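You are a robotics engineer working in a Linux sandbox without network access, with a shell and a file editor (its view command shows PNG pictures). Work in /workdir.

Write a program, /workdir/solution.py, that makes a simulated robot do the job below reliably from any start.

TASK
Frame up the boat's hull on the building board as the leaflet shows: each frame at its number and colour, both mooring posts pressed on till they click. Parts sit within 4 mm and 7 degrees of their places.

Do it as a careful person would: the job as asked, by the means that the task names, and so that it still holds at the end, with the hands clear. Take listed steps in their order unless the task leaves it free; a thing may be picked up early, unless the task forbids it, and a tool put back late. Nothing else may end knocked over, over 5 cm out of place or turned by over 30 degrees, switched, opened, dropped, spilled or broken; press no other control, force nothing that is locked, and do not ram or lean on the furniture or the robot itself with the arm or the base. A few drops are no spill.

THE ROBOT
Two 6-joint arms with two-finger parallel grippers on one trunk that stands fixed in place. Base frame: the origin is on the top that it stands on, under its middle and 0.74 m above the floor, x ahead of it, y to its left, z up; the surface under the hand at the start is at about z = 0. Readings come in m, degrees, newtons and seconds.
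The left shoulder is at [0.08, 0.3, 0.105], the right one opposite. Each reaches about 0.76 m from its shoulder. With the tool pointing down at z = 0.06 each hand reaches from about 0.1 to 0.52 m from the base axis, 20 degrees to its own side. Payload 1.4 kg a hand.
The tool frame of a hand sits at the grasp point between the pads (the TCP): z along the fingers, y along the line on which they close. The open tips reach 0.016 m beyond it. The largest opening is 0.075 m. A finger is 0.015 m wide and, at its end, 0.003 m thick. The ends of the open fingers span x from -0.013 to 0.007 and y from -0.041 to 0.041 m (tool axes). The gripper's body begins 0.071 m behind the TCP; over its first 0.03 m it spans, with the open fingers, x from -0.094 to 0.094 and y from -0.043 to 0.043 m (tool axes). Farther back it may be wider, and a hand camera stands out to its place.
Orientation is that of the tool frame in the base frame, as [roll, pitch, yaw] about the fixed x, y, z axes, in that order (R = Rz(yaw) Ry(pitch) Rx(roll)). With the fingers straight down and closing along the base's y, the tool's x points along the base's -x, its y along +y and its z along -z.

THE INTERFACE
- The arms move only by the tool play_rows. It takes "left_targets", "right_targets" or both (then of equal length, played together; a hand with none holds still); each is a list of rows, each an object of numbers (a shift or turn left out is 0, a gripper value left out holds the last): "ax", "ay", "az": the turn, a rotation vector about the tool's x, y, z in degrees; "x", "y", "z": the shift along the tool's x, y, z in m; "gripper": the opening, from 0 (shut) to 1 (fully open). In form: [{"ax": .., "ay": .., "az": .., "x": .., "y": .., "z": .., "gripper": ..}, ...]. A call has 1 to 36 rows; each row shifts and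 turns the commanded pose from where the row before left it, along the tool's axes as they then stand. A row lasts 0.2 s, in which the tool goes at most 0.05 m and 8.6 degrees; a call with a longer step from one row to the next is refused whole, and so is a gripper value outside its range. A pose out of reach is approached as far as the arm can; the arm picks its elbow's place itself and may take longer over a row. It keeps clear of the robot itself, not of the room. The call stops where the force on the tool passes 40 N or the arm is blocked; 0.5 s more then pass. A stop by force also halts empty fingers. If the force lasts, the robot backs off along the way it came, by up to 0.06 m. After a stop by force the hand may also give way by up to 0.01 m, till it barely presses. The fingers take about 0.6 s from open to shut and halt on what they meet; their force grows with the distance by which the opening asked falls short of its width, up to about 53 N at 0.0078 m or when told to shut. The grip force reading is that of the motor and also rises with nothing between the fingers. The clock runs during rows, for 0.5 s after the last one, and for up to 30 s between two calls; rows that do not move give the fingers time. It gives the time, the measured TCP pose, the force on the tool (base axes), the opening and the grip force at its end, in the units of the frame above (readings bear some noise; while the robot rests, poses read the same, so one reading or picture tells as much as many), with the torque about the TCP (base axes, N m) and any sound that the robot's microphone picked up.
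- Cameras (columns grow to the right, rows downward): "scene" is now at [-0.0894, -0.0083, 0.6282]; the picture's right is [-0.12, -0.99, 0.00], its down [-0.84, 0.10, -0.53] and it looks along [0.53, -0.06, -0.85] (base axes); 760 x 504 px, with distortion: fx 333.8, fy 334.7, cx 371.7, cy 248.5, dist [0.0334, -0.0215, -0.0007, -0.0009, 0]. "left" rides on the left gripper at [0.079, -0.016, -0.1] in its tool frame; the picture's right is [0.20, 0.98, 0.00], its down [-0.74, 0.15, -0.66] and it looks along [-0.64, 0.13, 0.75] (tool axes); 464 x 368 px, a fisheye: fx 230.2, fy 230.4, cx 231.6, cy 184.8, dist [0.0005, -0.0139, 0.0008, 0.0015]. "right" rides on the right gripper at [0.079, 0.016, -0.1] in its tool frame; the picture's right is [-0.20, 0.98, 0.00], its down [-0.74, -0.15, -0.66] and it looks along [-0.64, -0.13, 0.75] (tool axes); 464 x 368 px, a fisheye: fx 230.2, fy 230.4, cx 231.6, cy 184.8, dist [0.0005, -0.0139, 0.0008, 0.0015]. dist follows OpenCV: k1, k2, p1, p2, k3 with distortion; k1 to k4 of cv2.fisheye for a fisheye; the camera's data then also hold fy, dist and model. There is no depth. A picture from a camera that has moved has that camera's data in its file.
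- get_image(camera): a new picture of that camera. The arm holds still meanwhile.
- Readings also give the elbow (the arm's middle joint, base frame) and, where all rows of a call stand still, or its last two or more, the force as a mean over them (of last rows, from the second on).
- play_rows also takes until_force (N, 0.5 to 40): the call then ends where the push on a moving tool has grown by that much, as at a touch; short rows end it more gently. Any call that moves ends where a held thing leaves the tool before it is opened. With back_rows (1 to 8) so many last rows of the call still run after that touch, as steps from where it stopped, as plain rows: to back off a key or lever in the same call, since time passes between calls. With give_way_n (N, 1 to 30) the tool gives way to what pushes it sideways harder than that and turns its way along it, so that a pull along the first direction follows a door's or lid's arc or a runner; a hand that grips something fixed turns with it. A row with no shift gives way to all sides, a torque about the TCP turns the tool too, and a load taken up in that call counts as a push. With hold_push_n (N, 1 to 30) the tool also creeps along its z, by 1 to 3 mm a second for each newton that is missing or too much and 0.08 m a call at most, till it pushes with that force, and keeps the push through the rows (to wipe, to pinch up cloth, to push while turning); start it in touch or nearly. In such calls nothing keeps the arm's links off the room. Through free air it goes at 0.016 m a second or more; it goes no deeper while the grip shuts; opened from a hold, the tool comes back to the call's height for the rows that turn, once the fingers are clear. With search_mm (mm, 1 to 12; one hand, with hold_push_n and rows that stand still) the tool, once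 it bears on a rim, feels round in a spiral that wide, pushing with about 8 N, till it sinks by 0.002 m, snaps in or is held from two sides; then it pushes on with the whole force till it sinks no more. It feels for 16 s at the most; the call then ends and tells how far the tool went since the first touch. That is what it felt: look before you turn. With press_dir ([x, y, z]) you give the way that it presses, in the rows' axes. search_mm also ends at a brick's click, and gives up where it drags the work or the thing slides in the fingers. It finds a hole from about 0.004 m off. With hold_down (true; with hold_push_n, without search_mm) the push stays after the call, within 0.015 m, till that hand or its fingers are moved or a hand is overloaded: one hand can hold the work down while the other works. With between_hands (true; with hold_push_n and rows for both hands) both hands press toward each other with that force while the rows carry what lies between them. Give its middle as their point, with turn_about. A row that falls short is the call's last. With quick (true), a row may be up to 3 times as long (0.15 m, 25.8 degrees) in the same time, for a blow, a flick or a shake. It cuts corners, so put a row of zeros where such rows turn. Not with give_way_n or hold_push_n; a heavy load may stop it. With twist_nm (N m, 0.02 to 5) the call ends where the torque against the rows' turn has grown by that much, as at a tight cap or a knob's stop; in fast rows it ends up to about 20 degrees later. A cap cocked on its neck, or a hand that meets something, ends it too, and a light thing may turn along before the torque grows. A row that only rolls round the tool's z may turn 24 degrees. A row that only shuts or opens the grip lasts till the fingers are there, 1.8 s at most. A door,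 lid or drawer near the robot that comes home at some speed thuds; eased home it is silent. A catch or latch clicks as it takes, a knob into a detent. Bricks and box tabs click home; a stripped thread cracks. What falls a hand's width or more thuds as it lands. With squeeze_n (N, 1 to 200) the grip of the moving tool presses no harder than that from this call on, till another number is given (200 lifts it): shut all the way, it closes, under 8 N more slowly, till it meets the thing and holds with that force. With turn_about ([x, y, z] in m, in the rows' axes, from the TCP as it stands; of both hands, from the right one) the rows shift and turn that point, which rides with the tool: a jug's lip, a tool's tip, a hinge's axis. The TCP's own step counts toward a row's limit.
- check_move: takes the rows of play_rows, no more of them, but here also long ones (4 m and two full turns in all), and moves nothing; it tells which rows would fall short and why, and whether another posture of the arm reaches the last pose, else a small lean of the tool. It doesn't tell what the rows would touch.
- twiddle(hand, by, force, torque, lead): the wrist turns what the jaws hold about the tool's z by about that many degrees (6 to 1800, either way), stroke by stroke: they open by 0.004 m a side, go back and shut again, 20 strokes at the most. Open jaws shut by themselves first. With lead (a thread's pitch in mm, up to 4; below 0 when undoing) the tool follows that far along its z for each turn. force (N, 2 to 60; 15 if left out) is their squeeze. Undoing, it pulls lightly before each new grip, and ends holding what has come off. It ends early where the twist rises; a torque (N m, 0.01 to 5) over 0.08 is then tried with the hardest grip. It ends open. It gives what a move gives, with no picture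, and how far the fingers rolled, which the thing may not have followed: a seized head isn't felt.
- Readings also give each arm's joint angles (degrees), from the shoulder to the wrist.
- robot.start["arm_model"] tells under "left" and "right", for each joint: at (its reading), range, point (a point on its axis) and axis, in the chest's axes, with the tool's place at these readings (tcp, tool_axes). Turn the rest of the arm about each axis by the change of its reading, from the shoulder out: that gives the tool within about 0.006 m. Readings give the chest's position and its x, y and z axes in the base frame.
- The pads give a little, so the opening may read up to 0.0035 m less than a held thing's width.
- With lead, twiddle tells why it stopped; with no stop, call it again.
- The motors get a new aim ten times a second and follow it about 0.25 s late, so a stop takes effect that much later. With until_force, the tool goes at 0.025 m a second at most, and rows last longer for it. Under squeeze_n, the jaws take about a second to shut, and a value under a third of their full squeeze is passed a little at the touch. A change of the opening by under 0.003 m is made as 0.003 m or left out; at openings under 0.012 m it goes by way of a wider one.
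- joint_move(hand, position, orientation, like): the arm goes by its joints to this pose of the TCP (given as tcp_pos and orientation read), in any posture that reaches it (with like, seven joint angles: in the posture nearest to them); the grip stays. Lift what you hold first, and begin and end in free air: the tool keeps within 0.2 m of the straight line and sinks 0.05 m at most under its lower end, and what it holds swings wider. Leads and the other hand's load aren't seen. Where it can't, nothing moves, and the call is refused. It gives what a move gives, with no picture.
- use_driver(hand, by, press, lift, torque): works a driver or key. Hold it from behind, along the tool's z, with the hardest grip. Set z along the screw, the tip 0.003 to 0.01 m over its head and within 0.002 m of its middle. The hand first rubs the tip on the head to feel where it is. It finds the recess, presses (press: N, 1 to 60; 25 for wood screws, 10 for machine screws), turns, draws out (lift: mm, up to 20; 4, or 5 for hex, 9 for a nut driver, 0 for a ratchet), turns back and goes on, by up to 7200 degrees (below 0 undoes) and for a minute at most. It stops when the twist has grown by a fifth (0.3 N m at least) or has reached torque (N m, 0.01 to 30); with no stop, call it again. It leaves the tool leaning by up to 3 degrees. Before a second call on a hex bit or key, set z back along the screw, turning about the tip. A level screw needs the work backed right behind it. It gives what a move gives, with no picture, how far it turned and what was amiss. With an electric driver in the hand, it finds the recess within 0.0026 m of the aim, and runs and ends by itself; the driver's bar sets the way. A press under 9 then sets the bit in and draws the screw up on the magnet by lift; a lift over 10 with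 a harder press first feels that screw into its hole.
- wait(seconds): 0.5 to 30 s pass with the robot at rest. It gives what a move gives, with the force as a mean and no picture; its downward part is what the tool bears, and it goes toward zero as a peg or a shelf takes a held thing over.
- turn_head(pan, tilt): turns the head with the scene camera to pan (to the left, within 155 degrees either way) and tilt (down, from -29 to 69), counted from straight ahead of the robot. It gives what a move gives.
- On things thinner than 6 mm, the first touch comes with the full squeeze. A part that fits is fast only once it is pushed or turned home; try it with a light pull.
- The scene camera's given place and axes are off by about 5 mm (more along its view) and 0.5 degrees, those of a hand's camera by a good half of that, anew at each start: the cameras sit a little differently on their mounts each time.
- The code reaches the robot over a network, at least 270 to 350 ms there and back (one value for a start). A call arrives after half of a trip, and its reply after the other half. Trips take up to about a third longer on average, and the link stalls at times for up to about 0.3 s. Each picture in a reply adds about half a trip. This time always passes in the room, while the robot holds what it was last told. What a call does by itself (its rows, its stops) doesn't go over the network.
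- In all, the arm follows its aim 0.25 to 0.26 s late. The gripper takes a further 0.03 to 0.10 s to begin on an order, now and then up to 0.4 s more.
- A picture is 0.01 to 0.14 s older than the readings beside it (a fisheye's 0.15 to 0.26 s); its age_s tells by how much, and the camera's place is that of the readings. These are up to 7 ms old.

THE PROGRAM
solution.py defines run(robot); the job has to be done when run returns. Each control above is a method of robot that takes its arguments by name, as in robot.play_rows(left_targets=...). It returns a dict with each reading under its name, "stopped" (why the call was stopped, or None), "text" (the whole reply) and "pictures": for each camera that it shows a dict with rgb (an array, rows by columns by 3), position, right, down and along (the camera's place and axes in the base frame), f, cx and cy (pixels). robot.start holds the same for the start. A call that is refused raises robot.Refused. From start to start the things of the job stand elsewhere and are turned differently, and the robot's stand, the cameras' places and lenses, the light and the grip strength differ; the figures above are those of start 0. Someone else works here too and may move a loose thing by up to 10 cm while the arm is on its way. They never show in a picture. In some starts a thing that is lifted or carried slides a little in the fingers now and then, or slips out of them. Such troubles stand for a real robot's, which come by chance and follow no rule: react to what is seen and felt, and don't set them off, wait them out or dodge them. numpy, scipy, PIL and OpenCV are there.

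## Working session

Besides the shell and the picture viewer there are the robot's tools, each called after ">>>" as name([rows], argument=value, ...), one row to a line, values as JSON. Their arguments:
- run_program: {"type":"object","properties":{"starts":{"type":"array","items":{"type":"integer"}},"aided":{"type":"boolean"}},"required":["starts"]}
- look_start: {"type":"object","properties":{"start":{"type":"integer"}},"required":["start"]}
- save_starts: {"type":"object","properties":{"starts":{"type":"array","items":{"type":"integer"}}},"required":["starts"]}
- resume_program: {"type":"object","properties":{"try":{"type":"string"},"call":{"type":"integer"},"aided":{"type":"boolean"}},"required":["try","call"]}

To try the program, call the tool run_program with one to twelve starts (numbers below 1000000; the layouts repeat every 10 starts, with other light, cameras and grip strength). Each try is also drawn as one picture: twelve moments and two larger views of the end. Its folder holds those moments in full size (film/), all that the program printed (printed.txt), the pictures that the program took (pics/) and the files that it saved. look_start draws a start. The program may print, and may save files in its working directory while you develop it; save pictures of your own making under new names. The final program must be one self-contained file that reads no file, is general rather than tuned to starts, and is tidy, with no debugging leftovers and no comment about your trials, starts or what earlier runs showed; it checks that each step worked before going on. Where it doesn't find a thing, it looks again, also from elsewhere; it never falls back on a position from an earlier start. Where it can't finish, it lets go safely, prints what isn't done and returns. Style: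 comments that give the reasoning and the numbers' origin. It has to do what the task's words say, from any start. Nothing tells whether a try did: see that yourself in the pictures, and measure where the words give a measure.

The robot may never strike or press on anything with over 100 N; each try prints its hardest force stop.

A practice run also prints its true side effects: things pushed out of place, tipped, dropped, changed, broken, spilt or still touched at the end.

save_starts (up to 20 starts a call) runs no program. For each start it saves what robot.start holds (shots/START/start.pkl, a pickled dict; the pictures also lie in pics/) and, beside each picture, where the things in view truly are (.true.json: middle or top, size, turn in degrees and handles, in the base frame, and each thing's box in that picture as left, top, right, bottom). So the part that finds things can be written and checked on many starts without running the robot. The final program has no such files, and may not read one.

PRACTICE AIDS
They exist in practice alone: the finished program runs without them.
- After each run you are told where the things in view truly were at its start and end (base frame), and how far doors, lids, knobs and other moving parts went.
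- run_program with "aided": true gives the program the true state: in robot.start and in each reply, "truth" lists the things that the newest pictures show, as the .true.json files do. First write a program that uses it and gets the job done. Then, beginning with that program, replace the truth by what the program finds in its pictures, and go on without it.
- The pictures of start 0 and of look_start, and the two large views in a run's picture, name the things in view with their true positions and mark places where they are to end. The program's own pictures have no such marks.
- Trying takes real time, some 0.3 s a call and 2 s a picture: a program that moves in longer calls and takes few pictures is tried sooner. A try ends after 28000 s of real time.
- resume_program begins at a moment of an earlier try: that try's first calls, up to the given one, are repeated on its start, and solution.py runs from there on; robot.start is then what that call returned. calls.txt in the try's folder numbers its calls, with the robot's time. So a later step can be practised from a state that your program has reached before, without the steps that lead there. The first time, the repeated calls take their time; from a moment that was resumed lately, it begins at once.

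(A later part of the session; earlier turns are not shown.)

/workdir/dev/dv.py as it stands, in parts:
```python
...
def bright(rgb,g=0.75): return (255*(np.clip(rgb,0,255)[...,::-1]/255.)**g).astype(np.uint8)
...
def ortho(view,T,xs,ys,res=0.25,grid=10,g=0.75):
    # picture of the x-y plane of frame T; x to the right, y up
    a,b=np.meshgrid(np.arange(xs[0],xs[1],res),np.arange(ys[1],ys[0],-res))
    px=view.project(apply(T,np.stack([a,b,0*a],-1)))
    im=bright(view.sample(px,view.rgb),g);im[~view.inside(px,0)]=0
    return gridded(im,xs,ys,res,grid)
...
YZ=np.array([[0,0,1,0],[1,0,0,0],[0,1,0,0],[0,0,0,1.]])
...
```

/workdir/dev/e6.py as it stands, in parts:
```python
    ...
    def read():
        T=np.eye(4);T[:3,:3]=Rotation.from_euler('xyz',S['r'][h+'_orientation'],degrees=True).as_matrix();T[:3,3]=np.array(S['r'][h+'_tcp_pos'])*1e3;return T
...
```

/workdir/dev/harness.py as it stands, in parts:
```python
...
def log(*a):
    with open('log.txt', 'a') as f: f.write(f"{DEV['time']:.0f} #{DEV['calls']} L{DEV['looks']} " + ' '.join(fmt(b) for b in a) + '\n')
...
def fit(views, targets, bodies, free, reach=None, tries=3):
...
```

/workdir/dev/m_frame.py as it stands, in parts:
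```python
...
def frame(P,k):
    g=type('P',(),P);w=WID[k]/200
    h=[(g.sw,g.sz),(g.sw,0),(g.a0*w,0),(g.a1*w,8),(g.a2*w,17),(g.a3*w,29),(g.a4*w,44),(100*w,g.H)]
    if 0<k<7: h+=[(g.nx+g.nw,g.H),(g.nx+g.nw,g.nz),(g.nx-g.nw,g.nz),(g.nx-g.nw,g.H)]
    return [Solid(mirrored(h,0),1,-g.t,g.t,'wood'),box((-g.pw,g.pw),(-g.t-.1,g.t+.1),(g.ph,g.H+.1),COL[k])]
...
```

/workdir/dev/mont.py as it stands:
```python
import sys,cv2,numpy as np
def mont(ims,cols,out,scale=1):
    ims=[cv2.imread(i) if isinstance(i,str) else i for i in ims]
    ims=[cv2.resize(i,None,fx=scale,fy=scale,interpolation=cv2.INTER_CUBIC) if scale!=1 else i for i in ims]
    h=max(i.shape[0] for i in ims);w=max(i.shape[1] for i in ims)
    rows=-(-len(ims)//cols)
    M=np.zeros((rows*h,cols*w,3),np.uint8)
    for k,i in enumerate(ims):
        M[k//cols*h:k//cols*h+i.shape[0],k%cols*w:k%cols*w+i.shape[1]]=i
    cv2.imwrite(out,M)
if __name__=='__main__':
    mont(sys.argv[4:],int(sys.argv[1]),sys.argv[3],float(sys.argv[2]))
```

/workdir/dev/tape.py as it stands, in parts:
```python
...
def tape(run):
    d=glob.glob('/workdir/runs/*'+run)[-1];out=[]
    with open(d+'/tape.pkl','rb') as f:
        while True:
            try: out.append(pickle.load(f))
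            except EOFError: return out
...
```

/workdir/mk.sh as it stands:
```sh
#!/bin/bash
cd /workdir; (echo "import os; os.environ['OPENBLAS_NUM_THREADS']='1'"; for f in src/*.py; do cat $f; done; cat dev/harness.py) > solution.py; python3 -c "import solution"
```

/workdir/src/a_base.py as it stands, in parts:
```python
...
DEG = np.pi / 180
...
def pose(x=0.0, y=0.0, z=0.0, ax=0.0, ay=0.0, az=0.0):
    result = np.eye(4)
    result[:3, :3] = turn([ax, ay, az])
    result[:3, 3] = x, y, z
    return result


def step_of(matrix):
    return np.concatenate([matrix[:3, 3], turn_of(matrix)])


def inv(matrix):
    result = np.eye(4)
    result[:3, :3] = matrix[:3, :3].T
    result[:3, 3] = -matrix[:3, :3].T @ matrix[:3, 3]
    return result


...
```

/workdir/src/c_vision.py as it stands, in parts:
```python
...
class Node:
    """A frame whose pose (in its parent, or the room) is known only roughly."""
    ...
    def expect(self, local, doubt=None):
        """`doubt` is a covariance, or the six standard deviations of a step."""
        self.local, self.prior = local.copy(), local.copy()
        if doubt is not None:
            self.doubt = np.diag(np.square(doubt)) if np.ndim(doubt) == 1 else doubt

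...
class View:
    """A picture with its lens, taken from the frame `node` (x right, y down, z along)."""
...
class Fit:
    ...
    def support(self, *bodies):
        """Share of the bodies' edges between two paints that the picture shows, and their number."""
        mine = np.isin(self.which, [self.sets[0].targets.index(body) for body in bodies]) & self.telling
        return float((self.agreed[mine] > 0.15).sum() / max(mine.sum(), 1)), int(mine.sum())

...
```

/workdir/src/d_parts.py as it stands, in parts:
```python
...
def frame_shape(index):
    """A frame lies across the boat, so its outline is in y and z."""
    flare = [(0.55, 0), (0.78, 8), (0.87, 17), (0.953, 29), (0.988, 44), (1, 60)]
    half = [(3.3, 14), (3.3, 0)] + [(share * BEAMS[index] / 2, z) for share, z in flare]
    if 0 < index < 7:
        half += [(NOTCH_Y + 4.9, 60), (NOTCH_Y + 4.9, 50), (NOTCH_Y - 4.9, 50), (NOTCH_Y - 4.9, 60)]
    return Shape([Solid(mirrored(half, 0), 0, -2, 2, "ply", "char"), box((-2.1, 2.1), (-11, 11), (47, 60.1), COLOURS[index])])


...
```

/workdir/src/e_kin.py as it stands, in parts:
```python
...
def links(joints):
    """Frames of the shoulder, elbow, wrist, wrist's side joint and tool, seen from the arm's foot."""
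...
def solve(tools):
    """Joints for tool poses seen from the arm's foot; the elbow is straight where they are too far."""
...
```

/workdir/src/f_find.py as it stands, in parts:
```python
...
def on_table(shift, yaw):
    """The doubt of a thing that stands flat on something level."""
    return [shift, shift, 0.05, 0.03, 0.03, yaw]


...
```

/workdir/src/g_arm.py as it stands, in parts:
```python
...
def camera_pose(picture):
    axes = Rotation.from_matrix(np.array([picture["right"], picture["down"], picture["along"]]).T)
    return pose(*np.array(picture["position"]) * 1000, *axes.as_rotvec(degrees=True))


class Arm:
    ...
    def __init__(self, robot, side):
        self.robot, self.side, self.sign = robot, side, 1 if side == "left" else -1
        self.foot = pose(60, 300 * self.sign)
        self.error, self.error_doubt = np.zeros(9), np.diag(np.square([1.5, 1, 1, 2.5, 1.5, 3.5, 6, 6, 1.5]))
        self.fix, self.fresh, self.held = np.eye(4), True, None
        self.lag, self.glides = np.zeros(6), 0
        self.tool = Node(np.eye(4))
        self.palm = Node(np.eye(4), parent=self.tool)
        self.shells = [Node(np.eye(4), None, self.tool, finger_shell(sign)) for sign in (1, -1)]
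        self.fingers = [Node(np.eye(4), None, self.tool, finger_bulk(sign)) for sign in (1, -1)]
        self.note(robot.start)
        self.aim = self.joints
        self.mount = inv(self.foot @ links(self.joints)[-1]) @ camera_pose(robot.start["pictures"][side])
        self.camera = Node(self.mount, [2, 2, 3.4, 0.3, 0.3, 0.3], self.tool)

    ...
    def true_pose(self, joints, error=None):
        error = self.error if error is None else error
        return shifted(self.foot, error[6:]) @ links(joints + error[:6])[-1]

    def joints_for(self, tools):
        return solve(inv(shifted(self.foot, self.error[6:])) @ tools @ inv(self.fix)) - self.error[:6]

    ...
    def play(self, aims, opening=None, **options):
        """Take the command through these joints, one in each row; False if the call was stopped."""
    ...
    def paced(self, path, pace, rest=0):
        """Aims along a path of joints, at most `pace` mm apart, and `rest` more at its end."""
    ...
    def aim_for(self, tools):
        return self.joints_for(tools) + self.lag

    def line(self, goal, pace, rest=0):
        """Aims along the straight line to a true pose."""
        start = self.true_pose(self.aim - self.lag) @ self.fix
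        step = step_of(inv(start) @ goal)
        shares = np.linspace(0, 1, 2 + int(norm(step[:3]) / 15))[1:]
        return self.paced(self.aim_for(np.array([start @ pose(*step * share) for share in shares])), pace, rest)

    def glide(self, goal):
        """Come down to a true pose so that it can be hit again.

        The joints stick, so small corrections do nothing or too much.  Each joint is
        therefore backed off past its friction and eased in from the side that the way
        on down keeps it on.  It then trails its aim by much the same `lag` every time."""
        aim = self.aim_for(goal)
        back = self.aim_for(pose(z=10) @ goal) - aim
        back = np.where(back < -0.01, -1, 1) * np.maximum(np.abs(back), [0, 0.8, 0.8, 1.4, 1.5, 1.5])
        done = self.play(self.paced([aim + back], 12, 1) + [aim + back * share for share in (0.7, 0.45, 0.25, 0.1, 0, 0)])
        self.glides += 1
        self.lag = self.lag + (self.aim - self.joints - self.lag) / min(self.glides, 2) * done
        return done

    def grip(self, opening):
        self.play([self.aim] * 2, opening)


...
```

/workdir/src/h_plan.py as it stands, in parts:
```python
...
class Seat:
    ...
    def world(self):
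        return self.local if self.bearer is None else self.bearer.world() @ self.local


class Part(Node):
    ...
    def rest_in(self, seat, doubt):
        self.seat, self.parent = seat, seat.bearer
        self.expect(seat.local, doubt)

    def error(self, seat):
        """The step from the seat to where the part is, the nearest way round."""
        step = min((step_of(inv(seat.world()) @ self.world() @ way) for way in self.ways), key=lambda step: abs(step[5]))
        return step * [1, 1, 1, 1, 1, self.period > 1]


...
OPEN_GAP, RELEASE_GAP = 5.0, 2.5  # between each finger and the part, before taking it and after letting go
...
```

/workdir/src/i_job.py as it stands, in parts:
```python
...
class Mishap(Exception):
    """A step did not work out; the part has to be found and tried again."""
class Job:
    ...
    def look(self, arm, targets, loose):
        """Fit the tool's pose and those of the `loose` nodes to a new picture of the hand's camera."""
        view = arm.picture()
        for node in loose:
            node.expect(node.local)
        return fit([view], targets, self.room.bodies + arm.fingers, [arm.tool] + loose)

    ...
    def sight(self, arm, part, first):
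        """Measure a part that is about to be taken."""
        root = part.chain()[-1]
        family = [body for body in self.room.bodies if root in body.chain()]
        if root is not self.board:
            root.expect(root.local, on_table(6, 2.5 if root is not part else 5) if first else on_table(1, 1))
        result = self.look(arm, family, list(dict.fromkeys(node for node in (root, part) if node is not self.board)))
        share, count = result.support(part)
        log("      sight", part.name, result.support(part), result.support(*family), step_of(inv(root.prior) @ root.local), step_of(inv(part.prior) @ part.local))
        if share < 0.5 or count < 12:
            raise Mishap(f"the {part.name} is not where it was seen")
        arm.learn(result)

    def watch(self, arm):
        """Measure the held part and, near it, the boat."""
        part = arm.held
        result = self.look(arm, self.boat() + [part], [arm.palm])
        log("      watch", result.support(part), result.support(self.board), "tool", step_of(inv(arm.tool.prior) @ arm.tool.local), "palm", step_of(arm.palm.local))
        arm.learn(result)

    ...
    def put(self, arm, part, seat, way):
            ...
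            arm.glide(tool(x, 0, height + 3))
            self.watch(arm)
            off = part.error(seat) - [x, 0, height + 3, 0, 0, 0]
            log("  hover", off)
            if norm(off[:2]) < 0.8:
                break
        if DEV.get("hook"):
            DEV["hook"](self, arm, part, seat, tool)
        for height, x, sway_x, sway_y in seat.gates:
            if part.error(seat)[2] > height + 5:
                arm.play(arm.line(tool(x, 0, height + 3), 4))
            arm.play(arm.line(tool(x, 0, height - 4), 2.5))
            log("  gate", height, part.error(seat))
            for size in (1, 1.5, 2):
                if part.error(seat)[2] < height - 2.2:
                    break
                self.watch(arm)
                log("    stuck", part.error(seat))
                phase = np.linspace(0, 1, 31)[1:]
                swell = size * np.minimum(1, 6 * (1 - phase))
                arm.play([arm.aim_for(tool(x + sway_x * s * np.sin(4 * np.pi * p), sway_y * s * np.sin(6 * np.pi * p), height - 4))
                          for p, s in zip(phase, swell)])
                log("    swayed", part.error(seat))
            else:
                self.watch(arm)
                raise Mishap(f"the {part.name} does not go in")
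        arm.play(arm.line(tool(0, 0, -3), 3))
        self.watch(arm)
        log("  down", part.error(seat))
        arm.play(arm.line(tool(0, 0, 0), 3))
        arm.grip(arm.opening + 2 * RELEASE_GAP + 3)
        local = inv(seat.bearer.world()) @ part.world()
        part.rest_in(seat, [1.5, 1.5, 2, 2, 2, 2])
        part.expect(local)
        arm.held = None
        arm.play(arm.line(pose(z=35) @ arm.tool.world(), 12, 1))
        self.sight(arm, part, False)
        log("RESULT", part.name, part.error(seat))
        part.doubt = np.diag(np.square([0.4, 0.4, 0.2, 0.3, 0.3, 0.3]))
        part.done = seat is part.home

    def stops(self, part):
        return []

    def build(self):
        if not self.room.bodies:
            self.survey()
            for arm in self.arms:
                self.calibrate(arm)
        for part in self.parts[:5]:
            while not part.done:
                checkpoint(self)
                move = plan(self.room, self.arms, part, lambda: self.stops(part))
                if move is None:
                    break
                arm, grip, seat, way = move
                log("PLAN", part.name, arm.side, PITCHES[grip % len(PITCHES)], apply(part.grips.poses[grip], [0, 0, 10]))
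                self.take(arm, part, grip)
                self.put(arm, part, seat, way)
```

View /workdir/tmp/a.png

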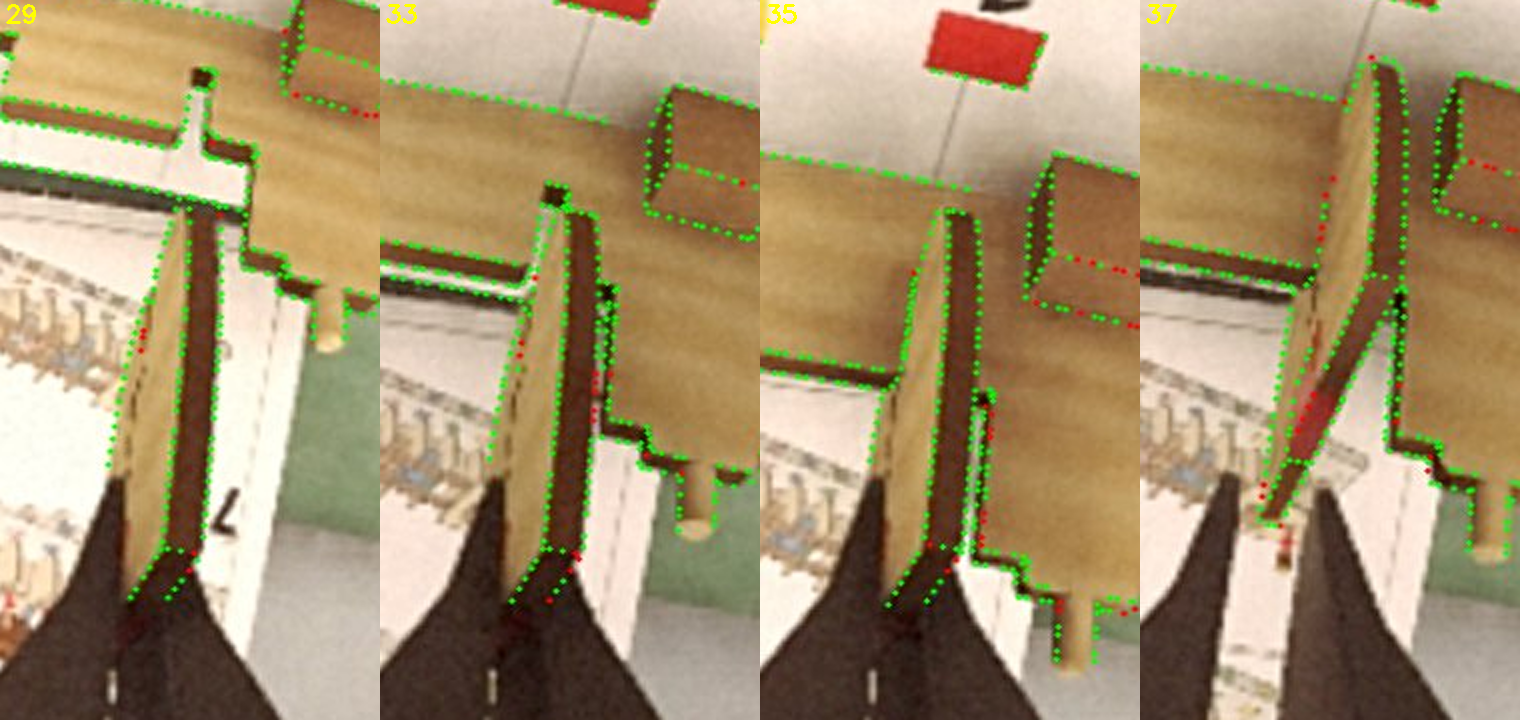

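```bash
cd /workdir/dev && cat > ck.py <<'E'
# load checkpoints / replay looks offline
from tape import *
exec(open('/workdir/src/i_job.py').read())
class Un(pickle.Unpickler):
    def persistent_load(self, n): return globals()[n]
def cks(run):
    d=glob.glob('/workdir/runs/*'+run)[-1]
    return sorted(glob.glob(d+'/ck_*.pkl'),key=lambda f:float(os.path.basename(f).split('_')[1]))
def job_of(f): return Un(open(f,'rb')).load()[0]
def viewof(job,arm,pic):
    j=solve(inv(arm.foot)@camera_pose(pic)@inv(arm.mount))
    tool=Node(arm.true_pose(j),[3,3,3,1,1,1]);return View(pic,Node(arm.camera.local,None,tool)),tool
E
cat > t5.py <<'E'
from ck import *
T=tape('015_start12');job=job_of(cks('015_start12')[-1]);arm=job.arms[1]
print([ (t['name'],t.get('size')) for t in T[0][2]['truth'] if 'frame' in t['name']])
ims=[]
for k in (105,117,133,147):
    pic=T[k+1][2]['pictures']['right'] if T[k+1][0]=='get_image' else T[k][2]['pictures']['right']
    v,tool=viewof(job,arm,pic)
    f=job.frames[0];f.expect(f.home.local,[1,3,1,1,1,1])
    B=[job.board,job.keel,f,job.frames[2]]
    r=fit([v],[job.board,job.keel],B,[tool])
    print(r.support(job.board),r.support(job.keel))
    ims.append(ortho(v,f.world()@pose(2)@YZ,(-60,60),(-15,70),0.2))
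mont(ims,2,'/workdir/tmp/a.png',1)
E
python3 t5.py
```

```text
[('hull frame', [0.11, 0.004, 0.06]), ('hull frame', [0.078, 0.004, 0.06]), ('hull frame', [0.086, 0.004, 0.06]), ('hull frame', [0.114, 0.004, 0.06]), ('hull frame', [0.094, 0.004, 0.06]), ('hull frame', [0.066, 0.004, 0.06]), ('hull frame', [0.106, 0.004, 0.06]), ('hull frame', [0.1, 0.004, 0.06])]
(0.9914529914529915, 234) (0.9685534591194969, 477)
(1.0, 188) (0.9725738396624473, 474)
(0.98, 200) (0.9227557411273486, 479)
(0.9400921658986175, 217) (0.93158953722334, 497)
```

View /workdir/tmp/a.png

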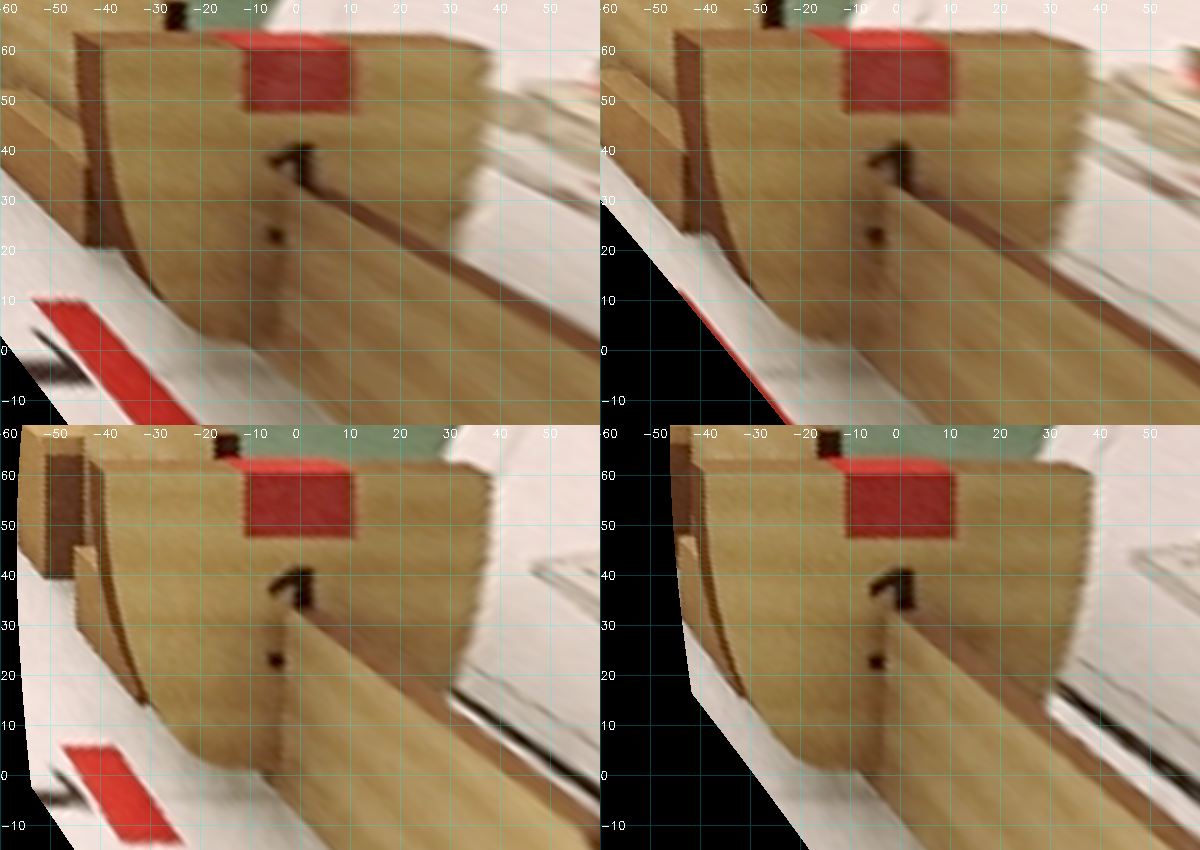

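```bash
cd /workdir && python3 - <<'E'
p='src/g_arm.py';s=open(p).read()
a=s.index('        aim = self.aim_for(goal)\n        back');b=s.index('    def grip(self')
s=s[:a]+'''        joints = self.joints_for(goal)
        back = self.joints_for(pose(z=10) @ goal) - joints
        if not self.glides:
            self.sides = np.where(back < -0.01, -1, 1)
            self.lag = -self.sides * self.friction
        back = self.sides * np.maximum(np.abs(back), [0, 1, 1, 2.4, 2.6, 2.6])
        x, y = links(np.array([joints, joints + back]))[-1][:, :2, 3].T
        back[0] = -np.diff(np.arctan2(y, x))[0] / DEG  # the pan hardly sticks; it undoes the swing
        aim = joints + self.lag
        if not self.play(self.paced([aim + back], 12, 2) + [aim + back * share for share in (0.7, 0.45, 0.25, 0.1, 0, 0)]):
            return False
        self.glides += 1
        log("       lag", self.sides * (self.joints - aim), step_of(links(self.joints)[-1])[:3] - step_of(links(joints)[-1])[:3])
        self.lag = self.lag + (aim - self.joints - self.lag) * (0.85 if self.glides == 1 else 0.6)
        self.friction += (-self.sides * self.lag - self.friction) * 0.15
        return True

'''+s[b:]
s=s.replace("self.lag, self.glides = np.zeros(6), 0\n","self.lag, self.sides, self.glides = np.zeros(6), np.ones(6), 0\n        self.friction = np.array([0.05, 0.2, 0.3, 0.7, 0.65, 0.6])\n")
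open(p,'w').write(s)

p='src/i_job.py';s=open(p).read()
s=s.replace('''        for node in loose:
            node.expect(node.local)
''','')
s=s.replace('''            root.expect(root.local, on_table(6, 2.5 if root is not part else 5) if first else on_table(1, 1))
''','''            root.expect(root.local, on_table(6, 2.5 if root is not part else 5) if first else on_table(1, 1))
''')
a=s.index('        for height, x, sway_x, sway_y in seat.gates:');b=s.index('    def build(self')
s=s[:a]+'''        for height, x, sway_x, sway_y in seat.gates:
            if part.error(seat)[2] > height + 5:
                arm.play(arm.line(tool(x, 0, height + 3), 4))
            arm.play(arm.line(tool(x, 0, height - 5), 2.5))
            log("  gate", height, part.error(seat))
            for size in (1, 1.5, 2):
                if part.error(seat)[2] < height - 3:
                    break
                self.watch(arm)
                log("    stuck", part.error(seat))
                phase = np.linspace(0, 1, 37)[1:]
                swell = size * np.minimum(1, 6 * (1 - phase))
                arm.play([arm.aim_for(tool(x + sway_x * s * np.sin(4 * np.pi * p), sway_y * s * np.sin(6 * np.pi * p), height - 3 - 6 * p))
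                          for p, s in zip(phase, swell)])
                log("    swayed", part.error(seat))
            else:
                self.watch(arm)
                raise Mishap(f"the {part.name} does not go in")
        arm.play(arm.line(tool(0, 0, -3), 3))
        self.watch(arm)
        log("  down", part.error(seat))
        arm.play(arm.line(tool(0, 0, 0), 3))
        arm.grip(arm.opening + 2 * RELEASE_GAP + 3)
        part.rest_in(seat, [0.7, 1, 3, 1.5, 1.5, 1])
        part.expect(seat.local @ way)
        arm.held = None
        arm.play(arm.line(pose(z=35) @ arm.tool.world(), 12, 1))
        self.sight(arm, part, False)
        log("RESULT", part.name, part.error(seat))
        part.expect(part.local, [0.4, 0.4 if seat is part.home else 1.5, 0.2, 0.3, 0.3, 0.3])
        part.done = seat is part.home

    def stops(self, part):
        """Places where a part can be set down to be taken anew."""
        if part in self.frames:
            seats = self.slots + [frame.home for frame in self.frames if frame is not part]
            return [seat for seat in seats if all(frame.seat is not seat for frame in self.frames)]
        return []

'''+s[b:]
s=s.replace("self.parts[:5]","self.parts[:9]")
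s=s.replace('log("PLAN", part.name, arm.side,','log("PLAN", part.name, arm.side, "home" if seat is part.home else "rack" if seat in self.slots else "stop",')
open(p,'w').write(s)
p='src/d_parts.py';s=open(p).read()
s=s.replace("[(0.55, 0), (0.78, 8), (0.87, 17), (0.953, 29), (0.988, 44), (1, 60)]","[(0.45, 0), (0.7, 8), (0.84, 17), (0.93, 29), (0.98, 44), (1, 60)]")
open(p,'w').write(s)
E
./mk.sh
```

```text
(no output)
```

>>> run_program(starts=[14,12], aided=true)

```text
start 14: the program ran to its end; ended at 256 s after 118 calls; force stops 0; side effects: none; picture: runs/016_start14/film.png
truly, at the start (base frame, m): plywood keel middle [0.274, 0.208, 0.049], turned -90.0 degrees; hull frame middle [0.182, -0.176, 0.04], turned -96.0 degrees; hull frame middle [0.228, -0.181, 0.04], turned -96.0 degrees; hull frame middle [0.274, -0.186, 0.04], turned -96.0 degrees; hull frame middle [0.32, -0.191, 0.04], turned -96.0 degrees; hull frame middle [0.278, -0.333, 0.04], turned -87.0 degrees; hull frame middle [0.324, -0.331, 0.04], turned -87.0 degrees; hull frame middle [0.369, -0.329, 0.04], turned -87.0 degrees; hull frame middle [0.415, -0.326, 0.04], turned -87.0 degrees; motor bed middle [0.3, -0.508, 0.016], turned -77.0 degrees; servo bed middle [0.356, -0.45, 0.016], turned -111.0 degrees; ballast saddle middle [0.515, -0.454, 0.012], turned -84.0 degrees; deck stringer middle [0.195, 0.211, 0.023], turned -90.0 degrees; deck stringer middle [0.235, 0.205, 0.023], turned -90.0 degrees; pointed foredeck middle [0.614, -0.318, 0.008], turned -91.0 degrees; rounded afterdeck middle [0.493, 0.331, 0.008], turned -125.0 degrees
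truly, at the end (base frame, m): plywood keel middle [0.489, -0.008, 0.059], turned -90.0 degrees; hull frame middle [0.184, -0.177, 0.04], turned -96.0 degrees; hull frame middle [0.489, 0.141, 0.054], turned 0.0 degrees; hull frame middle [0.276, -0.187, 0.04], turned -96.0 degrees; hull frame middle [0.322, -0.192, 0.04], turned -96.0 degrees; hull frame middle [0.232, -0.184, 0.04], turned 84.0 degrees; hull frame middle [0.326, -0.331, 0.04], turned -87.0 degrees; hull frame middle [0.372, -0.329, 0.04], turned -87.0 degrees; hull frame middle [0.418, -0.327, 0.04], turned -87.0 degrees; motor bed middle [0.3, -0.508, 0.016], turned -77.0 degrees; servo bed middle [0.356, -0.45, 0.016], turned -111.0 degrees; ballast saddle middle [0.515, -0.454, 0.012], turned -84.0 degrees; deck stringer middle [0.196, 0.211, 0.023], turned -90.0 degrees; deck stringer middle [0.236, 0.205, 0.023], turned -90.0 degrees; pointed foredeck middle [0.614, -0.318, 0.008], turned -91.0 degrees; rounded afterdeck middle [0.493, 0.331, 0.008], turned -125.0 degrees
CRASH Mishap('the frame 2 is not where it was seen')

start 12: the program ran to its end; ended at 255 s after 114 calls; force stops 0; side effects: hf frame2 is still touched; picture: runs/016_start12/film.png
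truly, at the start (base frame, m): plywood keel middle [0.356, 0.266, 0.049], turned -100.0 degrees; hull frame middle [0.239, -0.227, 0.04], turned -76.0 degrees; hull frame middle [0.284, -0.217, 0.04], turned -76.0 degrees; hull frame middle [0.328, -0.206, 0.04], turned -76.0 degrees; hull frame middle [0.373, -0.195, 0.04], turned -76.0 degrees; hull frame middle [0.258, -0.358, 0.04], turned -84.0 degrees; hull frame middle [0.304, -0.353, 0.04], turned -84.0 degrees; hull frame middle [0.35, -0.348, 0.04], turned -84.0 degrees; hull frame middle [0.396, -0.343, 0.04], turned -84.0 degrees; motor bed middle [0.27, -0.457, 0.016], turned -94.0 degrees; servo bed middle [0.375, -0.444, 0.016], turned -54.0 degrees; ballast saddle middle [0.449, -0.504, 0.012], turned -119.0 degrees; deck stringer middle [0.279, 0.283, 0.023], turned -100.0 degrees; deck stringer middle [0.318, 0.27, 0.023], turned -100.0 degrees; pointed foredeck middle [0.582, -0.337, 0.008], turned -85.0 degrees; rounded afterdeck middle [0.518, 0.318, 0.008], turned -54.0 degrees
truly, at the end (base frame, m): plywood keel middle [0.489, -0.008, 0.059], turned -90.0 degrees; hull frame middle [0.241, -0.229, 0.04], turned -76.0 degrees; hull frame middle [0.489, 0.141, 0.054], turned -1.0 degrees; hull frame middle [0.33, -0.207, 0.04], turned -76.0 degrees; hull frame middle [0.375, -0.196, 0.04], turned -76.0 degrees; hull frame middle [0.284, -0.221, 0.051], turned -77.0 degrees; hull frame middle [0.306, -0.353, 0.04], turned -84.0 degrees; hull frame middle [0.352, -0.348, 0.04], turned -84.0 degrees; hull frame middle [0.398, -0.343, 0.04], turned -84.0 degrees; motor bed middle [0.27, -0.457, 0.016], turned -94.0 degrees; servo bed middle [0.375, -0.444, 0.016], turned -54.0 degrees;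 deck stringer middle [0.28, 0.283, 0.023], turned -100.0 degrees; deck stringer middle [0.318, 0.27, 0.023], turned -100.0 degrees; pointed foredeck middle [0.582, -0.337, 0.008], turned -85.0 degrees; rounded afterdeck middle [0.518, 0.318, 0.008], turned -54.0 degrees; mooring post middle [0.493, 0.449, 0.011], turned -171.0 degrees
CRASH Mishap('the frame 2 does not go in')
```

```bash
cd /workdir && cat > lg.sh <<'E'
#!/bin/bash
# lg.sh RUN [maxindent] [from-regex] : compact log
d=$(ls -d /workdir/runs/*$1 | tail -1); n=${2:-4}
awk -v n=$n -v f="${3:-.}" '$0~f{on=1} on&&/^[0-9]+ #/{s=$0; sub(/^[0-9]+ #[0-9]+ L[0-9]+ /,"",s); match(s,/^ */); if (RLENGTH<=n && s!~/^CHECKP/) {if (RLENGTH==0) print; else print $3 s}}' $d/log.txt | sed 's/-0\.0\b/0/g; s/\b0\.0\b/0/g; s/  */ /g' | cut -c1-${W:-170}
E
./lg.sh 016_start14 4 PLAN; ./lg.sh 016_start12 4 PLAN; ./lg.sh 016_start12 9 PLAN | grep lag
```

```text
58 #22 L14 PLAN keel right home 35.00 [-1.4 0 24.9]
L16 over [3.0 4.4 -4.7]
L17 over [1.0 0.2 -0.4]
73 #30 L17 closed 5.30 off [0.57 0.14 -0.72 0.42 -0.06 0.08]
L19 hover [4.1 -0.2 -2.9 -1.1 -0.5 0.1]
L20 hover [1.2 1.4 -2.2 0.4 -0.3 -0.1]
L21 hover [0.7 1.6 -0.8 0.4 -0.5 -0.3]
L22 hover [0.4 -0.3 -1.0 -0.8 0.1 0.1]
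L22 gate 22 [13.2 -1.3 16.8 -0.2 -0.2 0]
L22 gate 9 [-0.9 -1.4 9.2 0 -0.5 -0.1]
L23 stuck [0.2 -0.1 8.5 0.8 -0.5 0]
L23 swayed [-0.7 -0.7 3.0 0.2 -0.5 -0.1]
L24 down [0.20 0.08 0.80 0.29 0.21 0.01]
112 #52 L25 RESULT keel [-0.1 2.4 0.3 3.7 0 0.1]
112 #53 L25 PLAN frame 1 left home 25.00 [0 0.9 46.4]
L27 over [2.6 -1.3 -1.8]
L28 over [0.9 -1.1 0.9]
L29 over [-0.9 -1.2 -1.2]
142 #65 L29 closed 3.20 off [0.97 -0.09 -0.90 0.30 0.34 -0.07]
L31 hover [-0.6 -2.3 0 -0.7 0.1 -0.2]
L32 hover [-0.3 0.6 -1.6 0 0 0]
L32 gate 34 [-0.5 -0.3 29.2 0 -0.1 0]
L32 gate 20 [-0.2 0.8 17.8 0.4 -0.2 0]
L33 stuck [-0.1 0.8 18.2 1.0 0 0]
L33 swayed [1.8 -0.1 12.3 0.2 -0.7 -0.4]
L33 gate 14 [2.2 -0.2 11.9 0.2 -0.7 -0.5]
L34 stuck [-0.1 0.4 11.2 0.4 -0.6 -0.1]
L34 swayed [0 1.0 5.0 0.5 -0.1 -0.3]
L35 down [0.61 0.21 0.59 0.66 -0.38 -0.65]
184 #86 L36 RESULT frame 1 [-0.5 0.5 -0.9 -2.1 -0.3 -0.5]
184 #87 L36 PLAN frame 2 right rack 0.00 [0 -1.4 44.0]
L38 over [-1.0 -0.5 -1.2]
L39 over [0.95 -0.27 0.11]
207 #97 L39 closed 3.40 off [0.73 -0.70 0.62 0.18 -0.01 0.16]
L41 hover [0.9 1.7 -1.1 0.3 0 -0.1]
L42 hover [-0.4 0.3 -1.1 0.2 -0.2 0.1]
L42 gate 10.50 [-0.3 0.2 9.6 0 0.1 -0.1]
L43 stuck [-1.5 0.7 9.7 0.2 0.5 0]
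L43 swayed [-0.1 3.6 6.6 0.7 0.7 -0.4]
L44 down [3.1 5.7 4.1 1.4 -0.5 -0.1]
239 #113 L45 RESULT frame 2 [0.7 -0.6 -0.1 1.5 3.1 -0.6]
239 #114 L45 PLAN frame 2 left home 25.00 [0 -6.1 46.4]
256 #118 L46 CRASH Traceback (most recent call last):
60 #22 L14 PLAN keel left home 35.00 [1.4 0 24.9]
L16 over [1.4 -1.2 0.1]
L17 over [-0.12 -0.56 0.45]
88 #32 L17 closed 5.50 off [-0.60 -0.56 -0.06 0.21 -0.07 -0.09]
L19 hover [-0.4 -2.5 -2.5 -0.1 0.4 0.2]
L20 hover [0.6 -1.6 3.5 -0.2 -0.3 -0.7]
L21 hover [-0.9 -1.6 -3.2 -0.9 0.4 0.1]
L22 hover [0.4 -1.3 -0.9 -0.2 0 0.2]
L22 gate 22 [12.4 -0.2 18.0 0 0 -0.2]
L22 gate 9 [-1.4 0 6.0 -0.2 -0.2 -0.3]
L23 stuck [-1.1 -0.1 5.2 0.3 -0.4 -0.1]
L23 swayed [-0.7 -0.1 3.2 0 -0.8 -0.2]
L24 down [-0.7 0.2 4.2 -0.1 -0.7 -0.1]
129 #54 L25 RESULT keel [-0.15 -0.11 0.27 -0.12 0.02 0.07]
129 #55 L25 PLAN frame 1 left home 35.00 [0 -0.6 46.9]
L27 over [-2.9 -0.4 0.7]
L28 over [-1.4 1.1 -0.5]
L29 over [-0.8 0.4 -1.2]
148 #65 L29 closed 2.90 off [1.4 -0.2 0.3 0.3 0.2 0]
L31 hover [1.9 -0.9 5.6 0.6 -0.5 -0.6]
L32 hover [-0.73 -0.70 -0.25 -0.03 0.05 0.16]
L33 hover [0.2 -0.2 1.5 -0.2 -0.2 -0.1]
L33 gate 34 [0.1 -0.7 27.7 -0.1 -0.1 -0.1]
L33 gate 20 [0.4 -0.8 15.1 -0.1 -0.1 -0.2]
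L33 gate 14 [0.8 0.6 9.3 0.3 -0.2 -0.2]
L34 down [0.8 1.1 -0.2 0.4 -0.2 -0.7]
179 #84 L35 RESULT frame 1 [-0.2 1.2 -0.1 0.2 -0.3 -1.0]
179 #85 L35 PLAN frame 2 right rack 0.00 [0 1.4 44.0]
L37 over [0.1 -2.2 0.5]
L38 over [-0.3 1.3 0.6]
206 #95 L38 closed 3.40 off [-0.2 1.3 -0.3 -0.2 0.2 0.1]
L40 hover [-1.6 0.4 0.2 0.8 1.6 -0.4]
L41 hover [-0.5 1.3 -0.7 0.8 0.2 0.3]
L42 hover [4.5 -0.6 0.6 -1.4 -4.1 -0.3]
L43 hover [-2.0 0.9 -0.7 -0.1 2.1 0.1]
L43 gate 10.50 [-2.6 -1.8 9.7 -0.6 0.2 -0.1]
L44 stuck [-2.6 0.4 9.8 -0.4 0.2 0.2]
L44 swayed [-2.2 -2.6 7.9 -0.8 -0.2 -0.5]
L45 stuck [-1.0 -1.8 9.6 -1.2 -0.3 -0.3]
L45 swayed [-1.0 -4.1 8.0 -1.3 -0.7 -0.4]
L46 stuck [-0.2 -3.2 9.7 -1.1 -1.0 -0.5]
L46 swayed [0.7 -6.8 9.0 -2.0 -1.1 -0.4]
254 #114 L47 CRASH Traceback (most recent call last):
L15 lag [0.09 0.48 -0.01 0.67 0.81 0.32] [-1.1 0.5 0]
L16 lag [0.12 0.41 0.17 0.97 0.84 0.27] [-0.48 0.30 0.48]
L18 lag [0 -0.6 -1.5 -0.4 1.1 0.9] [-1.1 0.8 -1.1]
L19 lag [0 -0.1 0 1.0 0.7 0.4] [-0.7 0.2 2.6]
L20 lag [0.10 -0.02 -0.51 0.80 0.64 0.46] [-0.9 0.7 -2.1]
L21 lag [0 -0.3 -1.1 0.3 0.7 0.8] [-1.1 -0.5 -0.9]
L26 lag [-0.04 -0.21 -0.34 0.46 0.46 0.61] [-1.5 -0.8 1.8]
L27 lag [-0.16 -0.11 -0.18 0.92 0.78 0.62] [-0.97 0.94 -0.61]
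L28 lag [-0.05 -0.21 -0.55 0.61 0.40 0.64] [-0.53 0.42 -0.93]
L30 lag [0.02 0.72 -0.40 0.68 0.33 0.42] [-1.1 -0.3 4.9]
L31 lag [-0.03 0.55 -0.38 0.71 0.51 0.61] [-0.13 -0.09 -0.36]
L32 lag [0.1 0.5 0.2 1.2 0.2 0.5] [0.6 0.4 1.7]
L36 lag [-0.5 0.2 0.3 0.6 0.4 1.2] [0.3 -2.7 0.4]
L37 lag [-0.31 -0.11 0.65 0.95 0.31 0.87] [-0.01 0.09 0.55]
L39 lag [-0.37 0.20 0.49 0.96 0.69 0.71] [0.1 -1.0 0.7]
L40 lag [-0.29 0.32 0.39 0.93 0.63 0.78] [-0.22 -0.19 0.21]
L41 lag [-0.41 0.16 0.38 0.91 0.63 0.93] [0.14 -0.53 -0.62]
L42 lag [-0.18 0.05 0.23 0.76 0.46 0.72] [-0.3 0.1 -1.1]
```

```bash
cd /workdir && python3 - <<'E'
import sys,cv2
sys.path.insert(0,'dev')
from mont import mont
ims=[cv2.imread(f'runs/016_start{s}/L/{k}.jpg')[:600] for s,k in ((12,41),(12,42),(12,46),(14,44),(14,45),(14,46))]
mont(ims,3,'tmp/a.png',0.57)
E
./lg.sh 016_start12 6 'PLAN frame 2' | grep watch; ./lg.sh 016_start14 6 'PLAN frame 2' | grep -E 'watch|sight' | tail -6
```

```text
L39 watch (0.78,105) (0.95,191) tool [5.7 -1.2 -0.2 0 0.3 0.4] palm [1.2 -0.1 -0.3 -0.3 0.9 0]
L40 watch (0.84,98) (0.99,124) tool [0.56 -0.42 -0.07 0.06 -0.15 0.13] palm [1.3 0 0.1 -1.9 0.3 0]
L41 watch (0.72,98) (0.98,127) tool [0.77 0.15 0.14 -0.07 0.01 0.03] palm [1.1 0 0.5 -2.1 -0.6 -0.2]
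L42 watch (0.77,93) (0.95,127) tool [0.06 -0.14 0.23 -0.04 -0.08 -0.07] palm [1.0 -0.3 -0.4 2.0 0.7 0.2]
L43 watch (0.83,96) (0.96,126) tool [0.02 -0.63 0.05 0.08 -0.05 -0.04] palm [1.2 -0.2 -0.5 -0.2 0.6 0.1]
L44 watch (0.88,80) (0.96,121) tool [-0.95 0.04 -0.44 -0.03 -0.05 -0.40] palm [1.2 -0.2 -0.2 -0.3 0.6 0.1]
L45 watch (0.85,81) (0.97,122) tool [0.1 -1.1 -1.3 0.4 0 0] palm [1.2 -0.2 -0.2 -0.6 0.9 0]
L46 watch (0.84,89) (0.97,119) tool [0.3 -0.4 -1.4 0.3 0 0] palm [1.2 -0.2 -0.1 -0.6 0.6 0.1]
L47 watch (0.85,91) (0.96,125) tool [0.26 0.30 -0.71 0.05 0.08 0.02] palm [1.2 -0.2 -0.2 -0.6 -0.1 0]
L41 watch (0.82,90) (0.91,142) tool [0.03 -0.04 0.42 -0.08 0.07 -0.11] palm [0.34 -0.33 -0.63 0.47 0.66 -0.16]
L42 watch (0.86,91) (0.90,143) tool [-0.16 -0.24 0.09 0.03 -0.03 0.01] palm [0.34 -0.31 -0.50 0.24 0.60 -0.22]
L43 watch (0.85,87) (0.88,139) tool [-0.88 -0.30 -0.25 0.10 -0.13 -0.34] palm [0.30 -0.46 -0.44 0.49 0.78 0.00]
L44 watch (0.90,72) (0.48,142) tool [0.2 2.4 1.2 -0.7 0.1 -0.1] palm [0.1 -0.5 -0.6 -0.1 1.3 -0.1]
L45 sight frame 2 (0.63,51) (0.83,621) [-1.2 0.5 0 0 0 -0.1] [0.7 -0.6 -0.1 1.5 3.1 -0.6]
L46 sight frame 2 (0.34,88) (0.77,627) [-0.5 1.1 0 0 0 0.1] [-0.40 0.11 0.02 -0.00 -0.00 0.24]
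```

View /workdir/tmp/a.png

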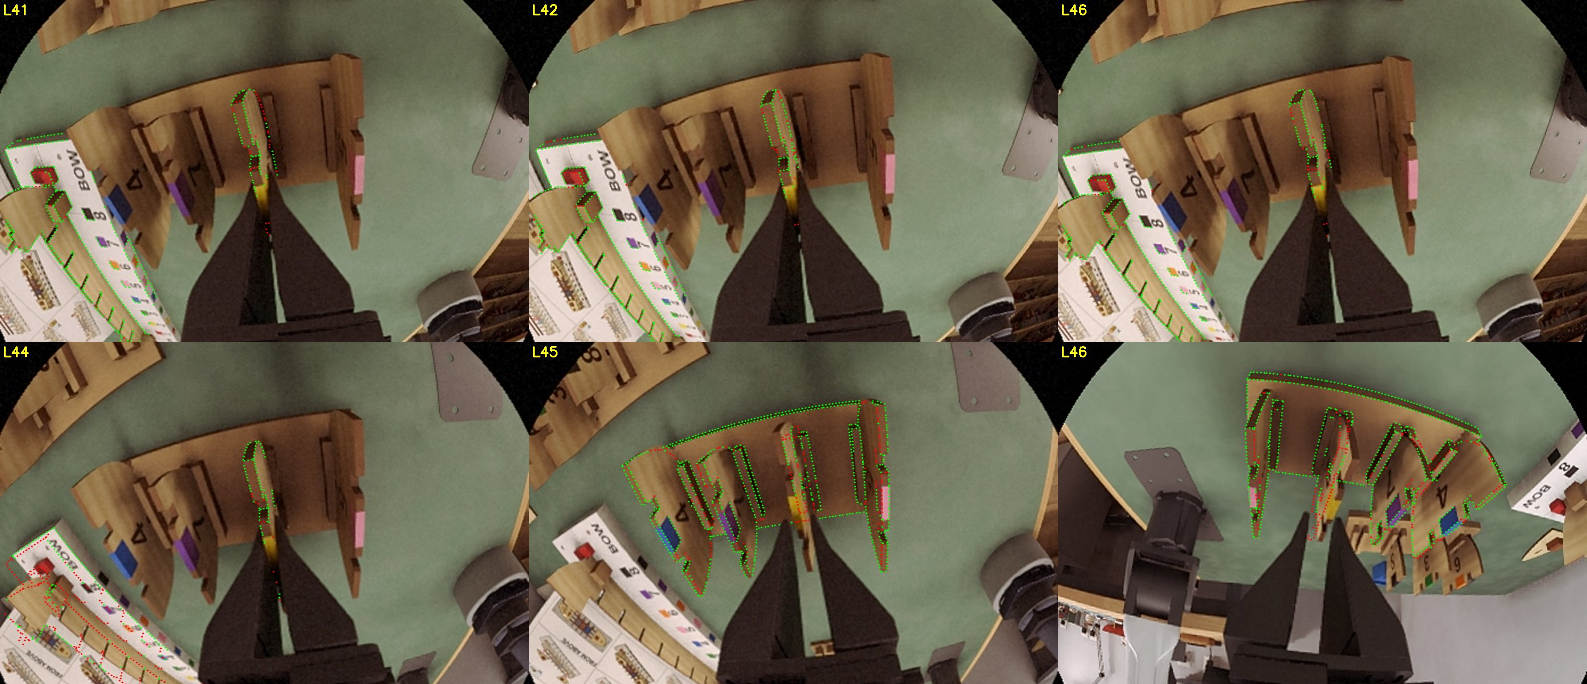

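```bash
cd /workdir/dev && cat > t6.py <<'E'
from ck import *
ims=[]
for run,side,ks in (('016_start14','left',(2,3)),('016_start12','right',(1,2))):
    T=tape(run)
    pics=[r['pictures'][side] for n,kw,r in T if n=='get_image' and kw['camera']==side]
    print(len(pics))
    for k in ((4,-3) if side=='left' else (4,-4)):
        ims.append(cv2.resize(bright(pics[k]['rgb'],0.8)[20:230,110:400],None,fx=2.7,fy=2.7,interpolation=cv2.INTER_CUBIC))
mont(ims,2,'/workdir/tmp/a.png',1)
E
python3 t6.py
```

```text
15
15
```

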